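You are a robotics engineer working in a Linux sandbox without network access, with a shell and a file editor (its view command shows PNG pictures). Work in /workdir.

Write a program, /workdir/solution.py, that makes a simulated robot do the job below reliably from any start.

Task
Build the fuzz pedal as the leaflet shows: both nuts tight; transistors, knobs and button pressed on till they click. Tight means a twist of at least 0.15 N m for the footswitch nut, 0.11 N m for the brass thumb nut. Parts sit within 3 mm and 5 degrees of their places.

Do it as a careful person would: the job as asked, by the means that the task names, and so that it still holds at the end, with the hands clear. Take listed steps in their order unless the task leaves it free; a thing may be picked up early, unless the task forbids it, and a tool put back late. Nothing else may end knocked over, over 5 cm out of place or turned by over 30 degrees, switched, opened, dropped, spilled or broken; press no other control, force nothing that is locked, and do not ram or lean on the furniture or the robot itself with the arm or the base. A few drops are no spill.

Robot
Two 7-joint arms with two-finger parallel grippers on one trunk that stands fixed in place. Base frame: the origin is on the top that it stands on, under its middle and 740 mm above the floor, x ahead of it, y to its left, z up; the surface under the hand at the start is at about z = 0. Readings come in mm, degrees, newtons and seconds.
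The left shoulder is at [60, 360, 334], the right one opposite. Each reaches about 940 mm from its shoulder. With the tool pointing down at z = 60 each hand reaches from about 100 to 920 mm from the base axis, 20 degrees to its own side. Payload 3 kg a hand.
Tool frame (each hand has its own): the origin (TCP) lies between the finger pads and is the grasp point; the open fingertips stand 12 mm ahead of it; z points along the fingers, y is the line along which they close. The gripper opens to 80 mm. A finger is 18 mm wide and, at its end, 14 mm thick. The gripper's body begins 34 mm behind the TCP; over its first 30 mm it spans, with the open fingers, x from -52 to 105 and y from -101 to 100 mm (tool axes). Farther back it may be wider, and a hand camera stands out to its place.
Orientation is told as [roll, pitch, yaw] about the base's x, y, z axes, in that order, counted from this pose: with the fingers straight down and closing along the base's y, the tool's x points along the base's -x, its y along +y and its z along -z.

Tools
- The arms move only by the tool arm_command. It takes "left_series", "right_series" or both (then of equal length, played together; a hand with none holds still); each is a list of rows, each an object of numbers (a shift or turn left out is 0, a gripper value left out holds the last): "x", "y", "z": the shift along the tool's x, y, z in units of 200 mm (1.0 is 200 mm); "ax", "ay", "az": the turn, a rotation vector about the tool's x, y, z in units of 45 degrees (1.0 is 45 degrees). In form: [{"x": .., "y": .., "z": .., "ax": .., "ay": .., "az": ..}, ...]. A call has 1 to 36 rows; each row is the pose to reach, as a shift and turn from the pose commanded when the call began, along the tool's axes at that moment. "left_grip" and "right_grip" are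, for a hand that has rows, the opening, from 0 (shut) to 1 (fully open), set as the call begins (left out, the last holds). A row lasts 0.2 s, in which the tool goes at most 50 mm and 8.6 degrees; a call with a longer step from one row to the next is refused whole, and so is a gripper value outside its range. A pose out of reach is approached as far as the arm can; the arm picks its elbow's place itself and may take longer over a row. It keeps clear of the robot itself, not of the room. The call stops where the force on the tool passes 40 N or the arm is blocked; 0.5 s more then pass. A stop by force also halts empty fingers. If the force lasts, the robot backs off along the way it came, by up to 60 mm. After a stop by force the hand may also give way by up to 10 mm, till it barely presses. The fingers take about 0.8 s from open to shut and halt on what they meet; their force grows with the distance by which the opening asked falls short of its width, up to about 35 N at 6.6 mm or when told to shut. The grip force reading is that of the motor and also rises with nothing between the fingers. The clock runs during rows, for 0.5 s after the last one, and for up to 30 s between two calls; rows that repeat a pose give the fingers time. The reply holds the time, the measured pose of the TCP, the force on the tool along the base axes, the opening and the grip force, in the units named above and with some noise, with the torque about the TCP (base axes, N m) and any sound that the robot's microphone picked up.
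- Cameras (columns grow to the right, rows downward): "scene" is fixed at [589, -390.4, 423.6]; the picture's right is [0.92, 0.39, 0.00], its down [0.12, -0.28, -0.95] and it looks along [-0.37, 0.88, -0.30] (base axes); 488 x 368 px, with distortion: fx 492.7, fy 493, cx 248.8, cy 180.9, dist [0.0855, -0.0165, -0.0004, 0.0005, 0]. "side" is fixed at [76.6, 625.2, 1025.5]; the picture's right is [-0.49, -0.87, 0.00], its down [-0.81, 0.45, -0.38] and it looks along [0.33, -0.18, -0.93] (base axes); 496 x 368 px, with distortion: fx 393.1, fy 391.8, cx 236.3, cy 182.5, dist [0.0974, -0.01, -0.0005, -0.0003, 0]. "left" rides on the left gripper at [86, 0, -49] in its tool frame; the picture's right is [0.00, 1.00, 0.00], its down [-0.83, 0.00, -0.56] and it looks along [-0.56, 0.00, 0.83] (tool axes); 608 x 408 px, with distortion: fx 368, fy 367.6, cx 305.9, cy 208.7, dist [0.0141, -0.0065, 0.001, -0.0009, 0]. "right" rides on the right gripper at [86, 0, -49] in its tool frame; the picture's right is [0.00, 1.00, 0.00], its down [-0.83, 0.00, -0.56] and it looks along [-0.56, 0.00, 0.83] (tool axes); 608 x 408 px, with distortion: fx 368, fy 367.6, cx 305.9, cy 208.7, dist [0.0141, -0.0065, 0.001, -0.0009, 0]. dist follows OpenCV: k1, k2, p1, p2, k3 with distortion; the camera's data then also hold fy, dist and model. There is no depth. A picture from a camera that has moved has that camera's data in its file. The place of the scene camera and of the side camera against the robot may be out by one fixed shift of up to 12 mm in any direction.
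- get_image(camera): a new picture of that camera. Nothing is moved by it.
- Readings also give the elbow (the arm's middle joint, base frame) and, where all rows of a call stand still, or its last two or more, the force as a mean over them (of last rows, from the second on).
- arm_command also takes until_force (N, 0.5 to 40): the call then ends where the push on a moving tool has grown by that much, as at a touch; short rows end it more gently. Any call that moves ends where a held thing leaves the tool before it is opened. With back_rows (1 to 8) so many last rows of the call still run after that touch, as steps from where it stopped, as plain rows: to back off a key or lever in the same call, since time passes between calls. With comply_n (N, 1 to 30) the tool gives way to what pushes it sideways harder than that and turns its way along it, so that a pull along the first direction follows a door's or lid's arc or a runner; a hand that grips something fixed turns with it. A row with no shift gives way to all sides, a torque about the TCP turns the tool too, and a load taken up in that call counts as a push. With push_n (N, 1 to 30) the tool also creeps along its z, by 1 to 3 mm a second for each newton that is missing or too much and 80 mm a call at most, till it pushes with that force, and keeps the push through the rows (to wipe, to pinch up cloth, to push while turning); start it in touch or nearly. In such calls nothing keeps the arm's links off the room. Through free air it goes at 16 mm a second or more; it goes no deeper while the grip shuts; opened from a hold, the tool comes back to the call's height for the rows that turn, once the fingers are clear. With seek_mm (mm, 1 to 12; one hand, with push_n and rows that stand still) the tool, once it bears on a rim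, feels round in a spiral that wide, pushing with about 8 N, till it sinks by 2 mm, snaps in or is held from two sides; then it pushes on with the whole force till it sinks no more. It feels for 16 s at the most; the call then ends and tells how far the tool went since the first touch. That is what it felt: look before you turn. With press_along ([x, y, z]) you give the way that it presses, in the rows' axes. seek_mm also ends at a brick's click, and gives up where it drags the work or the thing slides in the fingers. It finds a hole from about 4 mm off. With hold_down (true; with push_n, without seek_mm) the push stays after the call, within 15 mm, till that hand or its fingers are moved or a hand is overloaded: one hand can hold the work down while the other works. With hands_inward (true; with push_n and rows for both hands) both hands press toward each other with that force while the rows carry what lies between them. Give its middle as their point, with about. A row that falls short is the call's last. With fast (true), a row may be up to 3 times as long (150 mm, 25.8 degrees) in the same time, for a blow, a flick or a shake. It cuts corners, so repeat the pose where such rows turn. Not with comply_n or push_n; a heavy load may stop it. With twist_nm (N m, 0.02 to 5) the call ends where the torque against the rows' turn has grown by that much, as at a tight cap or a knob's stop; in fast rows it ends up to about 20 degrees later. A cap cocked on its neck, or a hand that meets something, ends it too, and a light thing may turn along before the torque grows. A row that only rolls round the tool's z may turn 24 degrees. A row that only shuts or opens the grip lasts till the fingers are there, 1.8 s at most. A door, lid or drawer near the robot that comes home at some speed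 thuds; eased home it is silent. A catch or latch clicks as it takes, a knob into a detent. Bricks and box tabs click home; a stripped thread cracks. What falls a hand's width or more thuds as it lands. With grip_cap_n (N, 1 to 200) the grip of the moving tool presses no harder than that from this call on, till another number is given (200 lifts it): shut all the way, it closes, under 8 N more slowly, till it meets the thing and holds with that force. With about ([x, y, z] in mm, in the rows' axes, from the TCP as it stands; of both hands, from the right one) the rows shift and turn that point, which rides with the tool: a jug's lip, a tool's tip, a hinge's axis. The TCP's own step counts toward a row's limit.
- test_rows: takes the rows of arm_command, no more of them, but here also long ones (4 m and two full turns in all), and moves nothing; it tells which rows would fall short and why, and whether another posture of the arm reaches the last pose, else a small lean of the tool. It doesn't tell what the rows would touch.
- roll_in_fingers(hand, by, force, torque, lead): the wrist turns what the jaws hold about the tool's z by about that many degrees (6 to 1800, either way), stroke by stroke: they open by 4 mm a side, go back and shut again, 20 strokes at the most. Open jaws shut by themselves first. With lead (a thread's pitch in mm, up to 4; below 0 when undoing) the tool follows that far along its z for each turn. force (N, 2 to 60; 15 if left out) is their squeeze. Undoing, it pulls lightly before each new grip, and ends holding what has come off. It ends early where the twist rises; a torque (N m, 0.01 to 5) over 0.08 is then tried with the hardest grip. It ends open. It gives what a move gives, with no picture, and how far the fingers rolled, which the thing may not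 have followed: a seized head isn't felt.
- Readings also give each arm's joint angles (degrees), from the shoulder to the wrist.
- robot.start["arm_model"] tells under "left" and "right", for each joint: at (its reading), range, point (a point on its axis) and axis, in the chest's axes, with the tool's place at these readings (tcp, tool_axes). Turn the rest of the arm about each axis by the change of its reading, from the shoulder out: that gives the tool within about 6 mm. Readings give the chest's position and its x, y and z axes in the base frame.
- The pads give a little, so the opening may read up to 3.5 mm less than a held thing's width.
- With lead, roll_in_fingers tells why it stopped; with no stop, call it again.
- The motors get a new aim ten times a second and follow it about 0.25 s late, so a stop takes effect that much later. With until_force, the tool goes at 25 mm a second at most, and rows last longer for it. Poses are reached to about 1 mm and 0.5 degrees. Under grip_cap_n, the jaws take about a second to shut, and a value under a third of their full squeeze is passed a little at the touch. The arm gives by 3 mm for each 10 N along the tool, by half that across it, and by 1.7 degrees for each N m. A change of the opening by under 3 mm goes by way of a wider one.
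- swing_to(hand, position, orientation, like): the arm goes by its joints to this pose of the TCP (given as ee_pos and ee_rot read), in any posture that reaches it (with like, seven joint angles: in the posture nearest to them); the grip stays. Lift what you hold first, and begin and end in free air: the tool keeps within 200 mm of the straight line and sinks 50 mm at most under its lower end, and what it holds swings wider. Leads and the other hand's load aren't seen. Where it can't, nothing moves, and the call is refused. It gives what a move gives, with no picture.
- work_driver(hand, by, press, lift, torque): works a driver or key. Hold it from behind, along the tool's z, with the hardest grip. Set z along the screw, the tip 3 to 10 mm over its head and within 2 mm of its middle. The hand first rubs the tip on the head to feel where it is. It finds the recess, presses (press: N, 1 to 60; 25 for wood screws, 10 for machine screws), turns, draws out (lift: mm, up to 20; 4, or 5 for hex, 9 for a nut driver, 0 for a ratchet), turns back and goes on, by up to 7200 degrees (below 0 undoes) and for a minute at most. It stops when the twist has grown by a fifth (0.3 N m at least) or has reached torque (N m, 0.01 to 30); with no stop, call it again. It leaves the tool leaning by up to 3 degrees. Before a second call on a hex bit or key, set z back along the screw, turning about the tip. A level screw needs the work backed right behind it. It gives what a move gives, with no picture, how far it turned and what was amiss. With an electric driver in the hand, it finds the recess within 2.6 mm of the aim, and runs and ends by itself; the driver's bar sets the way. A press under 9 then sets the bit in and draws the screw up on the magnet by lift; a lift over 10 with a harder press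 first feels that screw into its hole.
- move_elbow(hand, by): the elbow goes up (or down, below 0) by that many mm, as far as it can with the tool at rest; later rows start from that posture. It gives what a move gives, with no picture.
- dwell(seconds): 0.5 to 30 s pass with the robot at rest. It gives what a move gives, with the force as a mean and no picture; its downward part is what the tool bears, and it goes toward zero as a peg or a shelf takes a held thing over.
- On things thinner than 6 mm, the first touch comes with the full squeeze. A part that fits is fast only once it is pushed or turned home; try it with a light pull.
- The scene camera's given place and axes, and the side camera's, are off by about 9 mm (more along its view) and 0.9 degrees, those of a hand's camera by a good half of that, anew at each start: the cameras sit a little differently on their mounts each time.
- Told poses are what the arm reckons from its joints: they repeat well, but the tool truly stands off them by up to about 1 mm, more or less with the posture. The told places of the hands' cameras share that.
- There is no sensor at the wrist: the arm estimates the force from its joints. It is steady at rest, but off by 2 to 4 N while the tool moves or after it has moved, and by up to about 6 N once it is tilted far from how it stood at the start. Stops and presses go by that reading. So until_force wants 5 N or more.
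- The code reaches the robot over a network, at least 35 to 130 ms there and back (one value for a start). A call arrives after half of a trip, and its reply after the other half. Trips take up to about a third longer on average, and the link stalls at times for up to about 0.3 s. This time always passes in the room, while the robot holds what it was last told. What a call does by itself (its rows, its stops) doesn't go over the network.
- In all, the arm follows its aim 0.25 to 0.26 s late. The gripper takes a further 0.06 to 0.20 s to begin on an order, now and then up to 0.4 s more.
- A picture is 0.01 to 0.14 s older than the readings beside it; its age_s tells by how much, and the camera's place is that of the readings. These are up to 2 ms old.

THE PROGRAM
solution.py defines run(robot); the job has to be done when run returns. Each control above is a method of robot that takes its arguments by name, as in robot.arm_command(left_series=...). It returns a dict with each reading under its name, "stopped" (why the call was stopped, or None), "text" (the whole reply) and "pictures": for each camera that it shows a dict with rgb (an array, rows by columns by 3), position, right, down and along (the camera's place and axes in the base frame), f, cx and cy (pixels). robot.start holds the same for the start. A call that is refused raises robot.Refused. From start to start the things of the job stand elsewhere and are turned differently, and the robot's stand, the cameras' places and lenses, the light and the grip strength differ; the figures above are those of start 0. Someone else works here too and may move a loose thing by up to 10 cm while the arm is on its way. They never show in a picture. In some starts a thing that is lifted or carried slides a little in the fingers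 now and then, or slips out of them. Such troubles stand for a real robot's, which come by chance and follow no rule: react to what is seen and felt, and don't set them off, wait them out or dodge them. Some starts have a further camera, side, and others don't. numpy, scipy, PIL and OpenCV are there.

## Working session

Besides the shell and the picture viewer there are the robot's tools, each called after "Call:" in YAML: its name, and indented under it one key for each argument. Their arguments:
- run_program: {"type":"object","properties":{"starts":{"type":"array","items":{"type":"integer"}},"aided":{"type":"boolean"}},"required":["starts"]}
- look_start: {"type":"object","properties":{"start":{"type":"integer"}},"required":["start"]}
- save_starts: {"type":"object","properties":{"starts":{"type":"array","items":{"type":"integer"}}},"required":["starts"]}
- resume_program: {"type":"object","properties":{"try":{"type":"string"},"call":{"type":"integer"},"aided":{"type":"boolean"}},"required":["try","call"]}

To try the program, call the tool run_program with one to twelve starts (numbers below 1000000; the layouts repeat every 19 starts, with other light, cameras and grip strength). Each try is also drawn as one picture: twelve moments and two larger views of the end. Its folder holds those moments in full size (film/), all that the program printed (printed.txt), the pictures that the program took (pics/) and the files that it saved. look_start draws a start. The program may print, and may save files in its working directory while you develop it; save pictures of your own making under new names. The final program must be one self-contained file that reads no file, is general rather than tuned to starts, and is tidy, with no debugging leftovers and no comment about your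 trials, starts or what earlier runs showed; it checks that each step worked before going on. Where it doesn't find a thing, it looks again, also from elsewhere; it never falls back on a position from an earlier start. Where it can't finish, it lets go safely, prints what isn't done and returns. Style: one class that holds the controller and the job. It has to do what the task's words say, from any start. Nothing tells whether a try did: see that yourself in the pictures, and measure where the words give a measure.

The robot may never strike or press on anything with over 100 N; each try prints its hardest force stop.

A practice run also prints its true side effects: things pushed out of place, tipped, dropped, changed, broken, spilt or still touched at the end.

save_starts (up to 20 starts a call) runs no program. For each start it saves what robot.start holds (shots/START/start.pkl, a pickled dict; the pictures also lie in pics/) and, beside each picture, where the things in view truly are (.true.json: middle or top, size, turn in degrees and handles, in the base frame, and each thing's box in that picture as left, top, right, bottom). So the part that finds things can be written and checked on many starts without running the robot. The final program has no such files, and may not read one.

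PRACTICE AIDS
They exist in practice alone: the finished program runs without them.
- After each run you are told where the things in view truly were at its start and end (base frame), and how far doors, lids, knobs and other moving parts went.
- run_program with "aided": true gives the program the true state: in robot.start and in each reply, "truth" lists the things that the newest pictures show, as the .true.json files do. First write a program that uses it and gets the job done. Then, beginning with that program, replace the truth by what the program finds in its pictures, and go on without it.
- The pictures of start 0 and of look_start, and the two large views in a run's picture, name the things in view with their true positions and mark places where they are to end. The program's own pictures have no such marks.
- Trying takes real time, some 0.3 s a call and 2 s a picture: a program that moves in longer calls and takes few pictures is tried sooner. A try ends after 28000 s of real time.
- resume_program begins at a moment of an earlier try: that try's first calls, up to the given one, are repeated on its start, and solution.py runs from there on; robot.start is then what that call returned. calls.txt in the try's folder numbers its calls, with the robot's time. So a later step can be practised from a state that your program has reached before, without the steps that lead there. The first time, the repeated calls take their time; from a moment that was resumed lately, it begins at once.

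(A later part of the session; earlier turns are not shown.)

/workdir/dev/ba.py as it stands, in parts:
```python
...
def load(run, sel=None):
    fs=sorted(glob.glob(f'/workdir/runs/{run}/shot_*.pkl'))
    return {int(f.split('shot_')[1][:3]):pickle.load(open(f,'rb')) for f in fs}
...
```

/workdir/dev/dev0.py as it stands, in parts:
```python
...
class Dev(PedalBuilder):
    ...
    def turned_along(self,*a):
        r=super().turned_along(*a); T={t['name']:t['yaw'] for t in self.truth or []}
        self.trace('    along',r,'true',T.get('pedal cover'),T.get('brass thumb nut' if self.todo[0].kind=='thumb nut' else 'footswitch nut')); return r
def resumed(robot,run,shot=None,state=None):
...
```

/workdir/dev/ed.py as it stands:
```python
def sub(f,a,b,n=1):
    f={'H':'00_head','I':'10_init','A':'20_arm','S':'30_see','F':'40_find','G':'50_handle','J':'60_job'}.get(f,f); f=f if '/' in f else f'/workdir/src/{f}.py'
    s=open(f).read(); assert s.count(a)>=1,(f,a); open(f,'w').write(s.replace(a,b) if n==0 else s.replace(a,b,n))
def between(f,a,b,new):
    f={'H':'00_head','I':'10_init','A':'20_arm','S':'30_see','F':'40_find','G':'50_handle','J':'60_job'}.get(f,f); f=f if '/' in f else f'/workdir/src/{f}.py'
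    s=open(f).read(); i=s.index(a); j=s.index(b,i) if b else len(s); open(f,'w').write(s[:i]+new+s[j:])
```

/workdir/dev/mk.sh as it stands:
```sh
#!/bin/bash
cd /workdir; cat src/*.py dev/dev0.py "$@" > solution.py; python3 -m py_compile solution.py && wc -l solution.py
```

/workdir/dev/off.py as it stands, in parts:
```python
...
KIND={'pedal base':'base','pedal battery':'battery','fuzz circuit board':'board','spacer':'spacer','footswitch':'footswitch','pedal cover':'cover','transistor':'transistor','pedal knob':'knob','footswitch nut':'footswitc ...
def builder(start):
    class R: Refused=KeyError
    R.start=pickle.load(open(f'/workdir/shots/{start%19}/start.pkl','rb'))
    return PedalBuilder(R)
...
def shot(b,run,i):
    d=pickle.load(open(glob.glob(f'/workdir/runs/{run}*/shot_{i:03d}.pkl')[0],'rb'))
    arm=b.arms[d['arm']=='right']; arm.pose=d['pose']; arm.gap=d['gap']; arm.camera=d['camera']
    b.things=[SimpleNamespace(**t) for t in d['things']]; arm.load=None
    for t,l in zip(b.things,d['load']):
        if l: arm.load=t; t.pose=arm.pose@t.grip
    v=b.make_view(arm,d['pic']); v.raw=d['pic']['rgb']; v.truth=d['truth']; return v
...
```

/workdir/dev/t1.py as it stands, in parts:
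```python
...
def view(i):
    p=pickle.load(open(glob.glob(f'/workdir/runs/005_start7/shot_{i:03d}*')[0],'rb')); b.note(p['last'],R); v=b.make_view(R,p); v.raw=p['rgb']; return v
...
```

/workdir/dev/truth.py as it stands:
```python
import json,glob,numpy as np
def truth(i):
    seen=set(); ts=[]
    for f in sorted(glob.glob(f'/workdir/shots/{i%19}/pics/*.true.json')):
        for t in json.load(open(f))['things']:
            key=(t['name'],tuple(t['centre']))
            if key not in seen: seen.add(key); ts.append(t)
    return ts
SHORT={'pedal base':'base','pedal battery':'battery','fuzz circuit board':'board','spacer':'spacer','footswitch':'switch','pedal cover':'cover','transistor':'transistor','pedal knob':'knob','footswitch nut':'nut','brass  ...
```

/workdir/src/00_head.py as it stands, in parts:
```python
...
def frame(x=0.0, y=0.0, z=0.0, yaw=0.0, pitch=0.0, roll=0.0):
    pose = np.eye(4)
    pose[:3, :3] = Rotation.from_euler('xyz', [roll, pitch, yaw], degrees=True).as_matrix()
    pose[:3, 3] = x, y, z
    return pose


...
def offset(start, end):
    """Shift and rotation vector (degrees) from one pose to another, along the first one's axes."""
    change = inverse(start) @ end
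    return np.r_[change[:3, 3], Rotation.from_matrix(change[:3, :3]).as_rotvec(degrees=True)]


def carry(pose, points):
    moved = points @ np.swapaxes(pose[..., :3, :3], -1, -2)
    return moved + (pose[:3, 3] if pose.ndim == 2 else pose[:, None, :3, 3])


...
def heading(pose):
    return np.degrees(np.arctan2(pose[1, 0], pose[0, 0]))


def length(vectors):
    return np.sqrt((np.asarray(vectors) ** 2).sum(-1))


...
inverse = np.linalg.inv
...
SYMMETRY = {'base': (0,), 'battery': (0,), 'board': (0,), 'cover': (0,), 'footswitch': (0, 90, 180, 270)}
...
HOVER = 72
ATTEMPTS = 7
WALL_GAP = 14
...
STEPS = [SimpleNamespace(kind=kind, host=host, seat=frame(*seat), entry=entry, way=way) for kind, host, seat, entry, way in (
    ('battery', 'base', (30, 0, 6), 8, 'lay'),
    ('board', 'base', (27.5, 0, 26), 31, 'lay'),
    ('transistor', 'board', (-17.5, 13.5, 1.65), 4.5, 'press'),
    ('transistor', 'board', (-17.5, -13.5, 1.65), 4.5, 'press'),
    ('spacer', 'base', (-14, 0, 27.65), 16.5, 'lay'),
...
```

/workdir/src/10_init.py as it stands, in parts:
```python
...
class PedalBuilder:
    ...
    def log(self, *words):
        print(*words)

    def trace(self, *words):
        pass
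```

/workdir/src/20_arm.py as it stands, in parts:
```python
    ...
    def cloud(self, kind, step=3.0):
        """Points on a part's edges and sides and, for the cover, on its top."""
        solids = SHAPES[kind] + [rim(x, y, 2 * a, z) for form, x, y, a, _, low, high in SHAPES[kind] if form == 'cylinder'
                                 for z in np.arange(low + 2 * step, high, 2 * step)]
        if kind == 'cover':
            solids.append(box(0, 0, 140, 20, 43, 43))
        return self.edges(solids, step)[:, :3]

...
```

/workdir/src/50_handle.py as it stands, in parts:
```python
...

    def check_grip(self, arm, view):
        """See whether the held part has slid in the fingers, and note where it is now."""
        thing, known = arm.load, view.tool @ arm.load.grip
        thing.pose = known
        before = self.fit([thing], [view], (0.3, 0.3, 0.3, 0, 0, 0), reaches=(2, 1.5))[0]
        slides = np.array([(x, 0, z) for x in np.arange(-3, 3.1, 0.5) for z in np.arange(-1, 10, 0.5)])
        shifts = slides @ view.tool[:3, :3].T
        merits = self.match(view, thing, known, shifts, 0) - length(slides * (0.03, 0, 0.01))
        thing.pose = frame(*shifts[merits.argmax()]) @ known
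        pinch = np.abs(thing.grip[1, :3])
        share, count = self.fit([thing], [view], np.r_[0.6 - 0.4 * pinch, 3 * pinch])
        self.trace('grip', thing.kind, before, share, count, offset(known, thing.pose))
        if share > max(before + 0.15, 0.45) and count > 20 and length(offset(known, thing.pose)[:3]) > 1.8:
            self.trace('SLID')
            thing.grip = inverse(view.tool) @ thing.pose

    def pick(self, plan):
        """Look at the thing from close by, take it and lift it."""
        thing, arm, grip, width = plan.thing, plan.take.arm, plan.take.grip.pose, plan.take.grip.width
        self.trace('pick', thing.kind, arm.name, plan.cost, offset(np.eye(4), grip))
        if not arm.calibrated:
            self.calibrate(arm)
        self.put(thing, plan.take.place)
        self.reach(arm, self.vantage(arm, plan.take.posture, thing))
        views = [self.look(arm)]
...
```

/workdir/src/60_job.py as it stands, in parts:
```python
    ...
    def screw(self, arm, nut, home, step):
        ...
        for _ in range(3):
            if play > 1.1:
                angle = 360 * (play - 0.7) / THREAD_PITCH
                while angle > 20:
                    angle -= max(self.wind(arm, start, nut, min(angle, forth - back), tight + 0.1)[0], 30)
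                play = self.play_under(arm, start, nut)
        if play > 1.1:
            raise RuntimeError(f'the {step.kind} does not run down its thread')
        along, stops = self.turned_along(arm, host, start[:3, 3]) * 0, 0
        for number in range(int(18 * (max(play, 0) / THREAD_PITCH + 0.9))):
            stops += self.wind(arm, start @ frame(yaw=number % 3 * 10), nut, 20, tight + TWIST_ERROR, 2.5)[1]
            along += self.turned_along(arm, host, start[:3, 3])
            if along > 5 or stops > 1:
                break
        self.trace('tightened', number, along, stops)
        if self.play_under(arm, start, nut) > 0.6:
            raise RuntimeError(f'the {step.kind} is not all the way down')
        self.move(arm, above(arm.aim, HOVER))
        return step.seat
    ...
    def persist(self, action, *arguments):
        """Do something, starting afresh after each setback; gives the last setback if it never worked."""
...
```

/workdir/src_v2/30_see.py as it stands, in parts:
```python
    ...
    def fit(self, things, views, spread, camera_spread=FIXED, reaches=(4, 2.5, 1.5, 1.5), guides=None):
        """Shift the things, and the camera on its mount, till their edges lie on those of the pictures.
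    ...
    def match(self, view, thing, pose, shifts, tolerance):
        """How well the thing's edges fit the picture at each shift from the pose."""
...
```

```bash
cd /workdir && cat > /tmp/e2.py <<'E'
exec(open('/workdir/dev/ed.py').read())
sub('J',"        along, stops = self.turned_along(arm, host, start[:3, 3]) * 0, 0\n","        self.turned_along(arm, host, start[:3, 3])\n        along = stops = 0\n")
between('G',"    def check_grip(self","    def pick(self",'''    def check_grip(self, arm, view):
        """See whether the held part has slid or turned in the fingers, and note where it is now."""
        thing, known = arm.load, view.tool @ arm.load.grip
        thing.pose = known
        before = self.fit([thing], [view], (0.3, 0.3, 0.3, 0, 0, 0), reaches=(2, 1.5))[0]
        slides = np.array([(x, 0, z) for x in np.arange(-3, 3.1, 0.5) for z in np.arange(-1, 10, 0.5)])
        shifts, pinch, fits = slides @ view.tool[:3, :3].T, np.abs(thing.grip[1, :3]), []
        for turn, tilt in [(turn, tilt) for turn in (0, -3, 3)[:1 + 2 * (thing.kind == 'board')]
                           for tilt in (0, -4, 4)[:1 + 2 * (thing.kind in SYMMETRY)]]:
            pose = view.tool @ frame(yaw=turn, pitch=tilt) @ thing.grip
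            merits = self.match(view, thing, pose, shifts, 0) - length(slides * (0.03, 0, 0.01))
            thing.pose = frame(*shifts[merits.argmax()]) @ pose
            share, count = self.fit([thing], [view], np.r_[0.6 - 0.4 * pinch, 3 * pinch + (0, 0, 2 * (thing.kind == 'board'))])
            fits.append(((share - 0.01 * abs(tilt)) * (count > 20), thing.pose))
        share, thing.pose = max(fits, key=lambda each: each[0])
        points = self.cloud(thing.kind, 8)
        moved = length(carry(thing.pose, points) - carry(known, points)).max()
        self.trace('grip', thing.kind, before, share, moved, offset(known, thing.pose))
        if share > max(before + 0.15, 0.4) and moved > 2:
            self.trace('SLID')
            thing.grip = inverse(view.tool) @ thing.pose

''')
E
python3 /tmp/e2.py; cat > dev/t25.py <<'E'
exec(open('/workdir/dev/off.py').read())
n=0
for d in sorted(sum((glob.glob(f'/workdir/runs/{r}*') for r in sys.argv[1:]),[])):
    run=d.split('/')[-1]; b=builder(int(run.split('start')[1])); log=[]; b.trace=lambda *w: log.append(w); prev=False
    for f in sorted(glob.glob(d+'/shot_*.pkl')):
        i=int(f[-7:-4]); v=shot(b,run,i); arm=v.arm; t=arm.load; was,prev=prev,bool(t)
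        if not t or not was or not v.truth: continue
        T=[u for u in v.truth if KIND.get(u['name'])==t.kind and length(u['centre']-arm.pose[:3,3])<60]
        if not T or arm.pose[2,2]>-0.99: continue
        T=T[0]
        def err():
            p=arm.pose@t.grip; m=360/len(SYMMETRY.get(t.kind,[0]*9999))
            return np.r_[(T['centre']-carry(p,np.array([0,0,T['size'][2]/2-.3])))@arm.pose[:3,:3],T['tilt'],np.degrees(np.arccos(min(1,p[2,2]))),(T['yaw']+90-heading(p)+m/2)%m-m/2].round(1)
        e0=err(); log.clear(); b.check_grip(arm,v); e1=err(); n+=1
        if len(log)>1 or length(e0[:3])>2 or e0[3]>1.5 or abs(e0[5])>1.6: print(run[4:],i,t.kind,e0,'%.2f %.2f %.1f'%log[0][2:5],e1 if len(log)>1 else 'kept')
print(n)
E
OMP_NUM_THREADS=1 python3 dev/t25.py 033 > /tmp/a.txt & OMP_NUM_THREADS=1 python3 dev/t25.py 040 > /tmp/b.txt; wait; cat /tmp/a.txt /tmp/b.txt | tr -s ' '
```

```text
start22 56 transistor [ 18.6 -18.2 9.7 0. 0.2 -0. ] 0.88 0.88 0.1 kept
start22 57 transistor [ 2.9 -0.8 -0.5 11. 0.1 0. ] 0.56 0.72 1.5 kept
start22 62 transistor [19. 18.4 10.2 0. 0.2 0. ] 0.46 0.60 1.1 kept
start22 96 thumb nut [ 2. 0.2 0.1 0. 0.1 -0. ] 0.66 0.82 0.8 kept
start22 127 knob [29.5 -7.1 16. 0. 0.1 0. ] 0.74 0.77 0.1 kept
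start26 30 base [ 1. -1.3 -1.3 0. 0.1 -0.8] 0.58 0.58 0.8 kept
start26 34 battery [ 0.3 -0.4 0.2 0. 0.1 -0.4] 0.57 0.87 2.5 [ 0.8 -0.3 -0.2 0. 4.3 -0.4]
start26 35 battery [-0.6 -0.6 0.3 0. 0.1 -0.4] 0.43 0.86 2.6 [ 0.4 -0.5 -0.2 0. 4. -0.4]
start26 46 transistor [ 1.9 0.1 -0.9 0. 0.1 -0. ] 0.69 0.00 0.1 kept
start26 70 footswitch [ 0.9 0.2 3.7 4. 0. -0.4] 0.05 0.60 4.6 [-1.2 0.3 1. 4. 3.3 -0.4]
start26 71 footswitch [ 1.3 -0.5 4. 4. 0. -0.4] 0.27 0.60 3.8 [ 1. -0.5 0.2 4. 0.1 -0.4]
start26 83 thumb nut [ 2. -0.5 -0. 0. 0.3 -0. ] 0.69 0.71 0.4 kept
start31 73 footswitch [ 2.3 -0.8 -0.1 0. 0.2 0.2] 0.57 0.66 1.2 kept
start31 123 knob [ 2.4 1.2 0.3 0. 0.1 -0. ] 0.65 0.64 0.2 kept
start31 129 knob [-24.8 12.5 16.7 0. 0.1 -0. ] 0.75 0.72 0.2 kept
112
start100 47 board [-0.2 0.1 2.2 3. 0.2 -2.9] 0.34 0.56 4.8 [0. 0.7 1.2 3. 1.6 0.5]
start100 48 board [-0.5 -0.7 2.5 3. 0.1 -2.9] 0.32 0.44 3.5 kept
start100 49 board [ 1.4 -1. -1.5 12. 0.2 -6.3] 0.16 0.29 1.6 kept
start96 95 thumb nut [ 1.3 -0.2 0.2 10. 0.3 0. ] 0.29 0.43 0.7 kept
start98 59 transistor [ 20.8 -18.8 8.8 0. 0.1 0. ] 0.46 0.74 0.8 kept
start98 130 knob [28.8 -7.9 15.9 0. 0.3 0. ] 0.66 0.68 0.8 kept
start98 135 button [ 1.9 -0.6 0.5 0. 0.2 0. ] 0.82 0.84 0.1 kept
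115
```

```bash
cd /workdir && cat > /tmp/e2.py <<'E'
exec(open('/workdir/dev/ed.py').read())
sub('G','"""See whether the held part has slid or turned in the fingers, and note where it is now."""','"""A setback if the held part has slid or turned in the fingers, so that it is put down and taken afresh."""')
sub('G','''        if share > max(before + 0.15, 0.4) and moved > 2:
            self.trace('SLID')
            thing.grip = inverse(view.tool) @ thing.pose
''','''        if share > max(before + 0.15, 0.4) and moved > 2.2 and self.whim < 3:
            raise RuntimeError(f'the {thing.kind} has slid in the fingers')
''')
sub('H','ATTEMPTS = 7','ATTEMPTS = 9')
E
python3 /tmp/e2.py; cat > dev/e21.py <<'E'
def go_on(b,last=99):
    while b.todo and len(STEPS)-len(b.todo)<=last:
        b.trace('==== STEP',b.todo[0].kind)
        for a in b.arms: a.refused.clear()
        tr=b.persist(b.do_step,b.todo[0])
        if tr: print('FAILED',tr); break
        b.todo.pop(0)
    print('setbacks',open('trace.txt').read().count('SETBACK'))
E
cat dev/e21.py >> dev/dev0.py; cat > dev/e21.py <<'E'
def run(robot):
    go_on(resumed(robot,'040_start102',state=253))
E
cat > dev/screw.sh <<'E'
cd /workdir; for d in runs/$1*; do echo "== $d"; sed -n '/STEP thumb/,/STEP knob/p' $d/trace.txt | grep -E "stroke|STEP|thread|play|tightened|along|SETBACK" | sed -E 's/^\[[^]]*\] //' | tr -s ' ' | awk '/^stroke/{printf "%d%s ", $3,($4=="True"?"!":""); next}/along/{printf "(%s/%s) ",$4+0,$5+0; next}{printf "| %s ", $0}' | sed 's/| ====/\n/g' | cut -c1-${2:-1200}; echo; done
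E
bash dev/mk.sh dev/e21.py
```

```text
1886 solution.py
```

Call:
resume_program:
  try: "040_start102"
  call: 253
  aided: true

```text
start 102: the program ran to its end; ended at 2051 s after 1221 calls; force stops 1, the hardest at 40 N; side effects: fz nut is still touched; picture: runs/044_start102/film.png
truly, at the start (base frame, mm): pedal base middle [396.0, 163.0, 29.0], turned -75.0 degrees; pedal battery middle [237.0, 137.0, 9.0], turned -152.0 degrees; fuzz circuit board middle [250.0, 36.0, 18.0], turned -88.0 degrees; spacer middle [337.0, -62.0, 9.0], turned -91.0 degrees; spacer middle [150.0, -6.0, 9.0], turned 130.0 degrees; footswitch middle [455.0, 51.0, 25.0], turned 74.0 degrees; pedal cover middle [347.0, 288.0, 22.0], turned 84.0 degrees; transistor middle [229.0, 264.0, 8.0], turned -97.0 degrees; pedal knob middle [258.0, 198.0, 8.0], turned 38.0 degrees; transistor middle [330.0, 28.0, 8.0], turned -139.0 degrees; pedal knob middle [175.0, 315.0, 8.0], turned -80.0 degrees; footswitch nut middle [89.0, 228.0, 5.0], turned 80.0 degrees; brass thumb nut middle [372.0, 363.0, 6.0], turned -13.0 degrees; footswitch button middle [436.0, 357.0, 6.0], turned 138.0 degrees; pedal leaflet middle [613.0, 176.0, 133.0], turned -89.0 degrees; switch tip middle [436.0, -135.0, 9.0], turned -90.0 degrees
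truly, at the end (base frame, mm): pedal base middle [374.0, 76.0, 66.0], turned -63.0 degrees; pedal battery middle [402.0, 92.0, 67.0], turned -63.0 degrees; fuzz circuit board middle [388.0, 85.0, 92.0], turned -63.0 degrees; spacer middle [359.0, 69.0, 66.0], turned -129.0 degrees; spacer middle [425.0, 103.0, 106.0], turned -13.0 degrees; footswitch middle [318.0, 49.0, 49.0], turned 117.0 degrees; pedal cover middle [373.0, 77.0, 64.0], turned -64.0 degrees; transistor middle [384.0, 67.0, 76.0], turned -114.0 degrees; pedal knob middle [258.0, 198.0, 8.0], turned 38.0 degrees; transistor middle [371.0, 91.0, 76.0], turned -110.0 degrees; pedal knob middle [175.0, 315.0, 8.0], turned -80.0 degrees; footswitch nut middle [89.0, 228.0, 5.0], turned 80.0 degrees; brass thumb nut middle [418.0, 99.0, 121.0], turned -35.0 degrees; footswitch button middle [436.0, 357.0, 6.0], turned 138.0 degrees; pedal leaflet middle [613.0, 176.0, 133.0], turned -89.0 degrees; switch tip middle [436.0, -135.0, 9.0], turned -90.0 degrees
FAILED the cover is not where it was
setbacks 9
```

```bash
cd /workdir && bash dev/screw.sh 044
```

```text
== runs/044_start102

 STEP thumb nut | on thread [-0.41 0.02 -6.25 -0. 0.2 0.2 ] [-1.8 -1.8 3.7] 129 130 130 130 130 130 130 130 130 130 130 130 130 130 86 | play 1.60 [ 8.05 -3.55] 130 130 63 | play 0.80 [ 7.35 -3.45] (-76/3) 19 (-76/3) 20 (-76/3) 20 (-76/3) 20 (-76/2) 20 (-76/2) 19 (-76/2) 20 (-76/1) 20 (-76/1) 19 (-76/1) 20 (-76/0) 20 (-76/0) 19 (-76/0) 19 (-76/0) 20 (-76/-1) 19 (-76/-1) 20 (-76/-1) 20 (-76/-1) 19 (-76/-2) 19 (-76/-2) 20 (-76/-2) 19 (-76/-2) 19 (-76/-3) 20 (-76/-3) 19 (-76/-3) 19 (-76/-3) 20 (-76/-4) 19 (-76/-4) 19 (-76/-4) 19 (-76/-5) 20 (-76/-5) | tightened 29 0.20 0 | play 0.80 [ 7.25 -3.55] | SETBACK the thumb nut is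 not all the way down | play 1.00 [ 7.66 -3.34] (-76/-5) 19 (-76/-6) 20 (-76/-6) 19 (-76/-6) 19 (-76/-6) 19 (-76/-7) 19 (-76/-7) 19 (-76/-7) 19 (-76/-7) 19 (-76/-7) 19 (-76/-7) 19 (-76/-8) 19 (-76/-8) 19 (-76/-8) 19 (-76/-8) 19 (-76/-8) 19 (-76/-8) 19 (-76/-8) 19 (-76/-8) 19 (-76/-9) 19 (-76/-9) 20 (-76/-9) 19 (-76/-9) 19 (-76/-9) 19 (-76/-9) 19 (-76/-9) 20 (-76/-10) 19 (-76/-10) 19 (-76/-10) 19 (-76/-10) 19 (-77/-24) 19 (-78/-36) 19 (-78/-37) 19 | SETBACK the hand was stopped on its way | play 0.90 [ 7.14 -3.76] (-78/-38) 19 (-78/-38) 19 (-78/-38) 19 (-78/-38) 19 (-
```

```bash
cd /workdir; ls; wc src/*.py; ls dev; ls runs | tail -20
```

```text
__pycache__
dev
pics
runs
shots
solution.py
src
src_v1
src_v2
start0
   232   1917  11585 src/00_head.py
    25     88    833 src/10_init.py
   362   2485  20358 src/20_arm.py
   228   1705  13561 src/30_see.py
   328   2467  20088 src/40_find.py
   319   2201  19125 src/50_handle.py
   313   1802  15877 src/60_job.py
  1807  12665 101427 total
all5.sh
ba.py
balls.py
dev0.py
e1.py
e10.py
e11.py
e12.py
e13.py
e14.py
e15.py
e16.py
e17.py
e18.py
e19.py
e2.py
e20.py
e21.py
e3.py
e4.py
e5.py
e6.py
e7.py
e8.py
e9.py
ed.py
full.py
geo.py
keep.pkl
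kin0.py
lib0.py
mk.sh
moved.py
off.py
p.sh
prof.py
sb.sh
screw.sh
sheet.py
show.py
t1.py
t10.py
t11.py
t12.py
t13.py
t14.py
t15.py
t16.py
t17.py
t18.py
t19.py
t2.py
t20.py
t21.py
t22.py
t23.py
t24.py
t25.py
t3.py
t4.py
t5.py
t6.py
t7.py
t8.py
t9.py
truth.py
why.py
033_start24
033_start26
033_start31
033_start76
034_start26
035_start31
036_start76
037_start76
038_start76
039_start76
040_start100
040_start102
040_start107
040_start95
040_start96
040_start98
041_start102
042_start102
043_start102
044_start102
```

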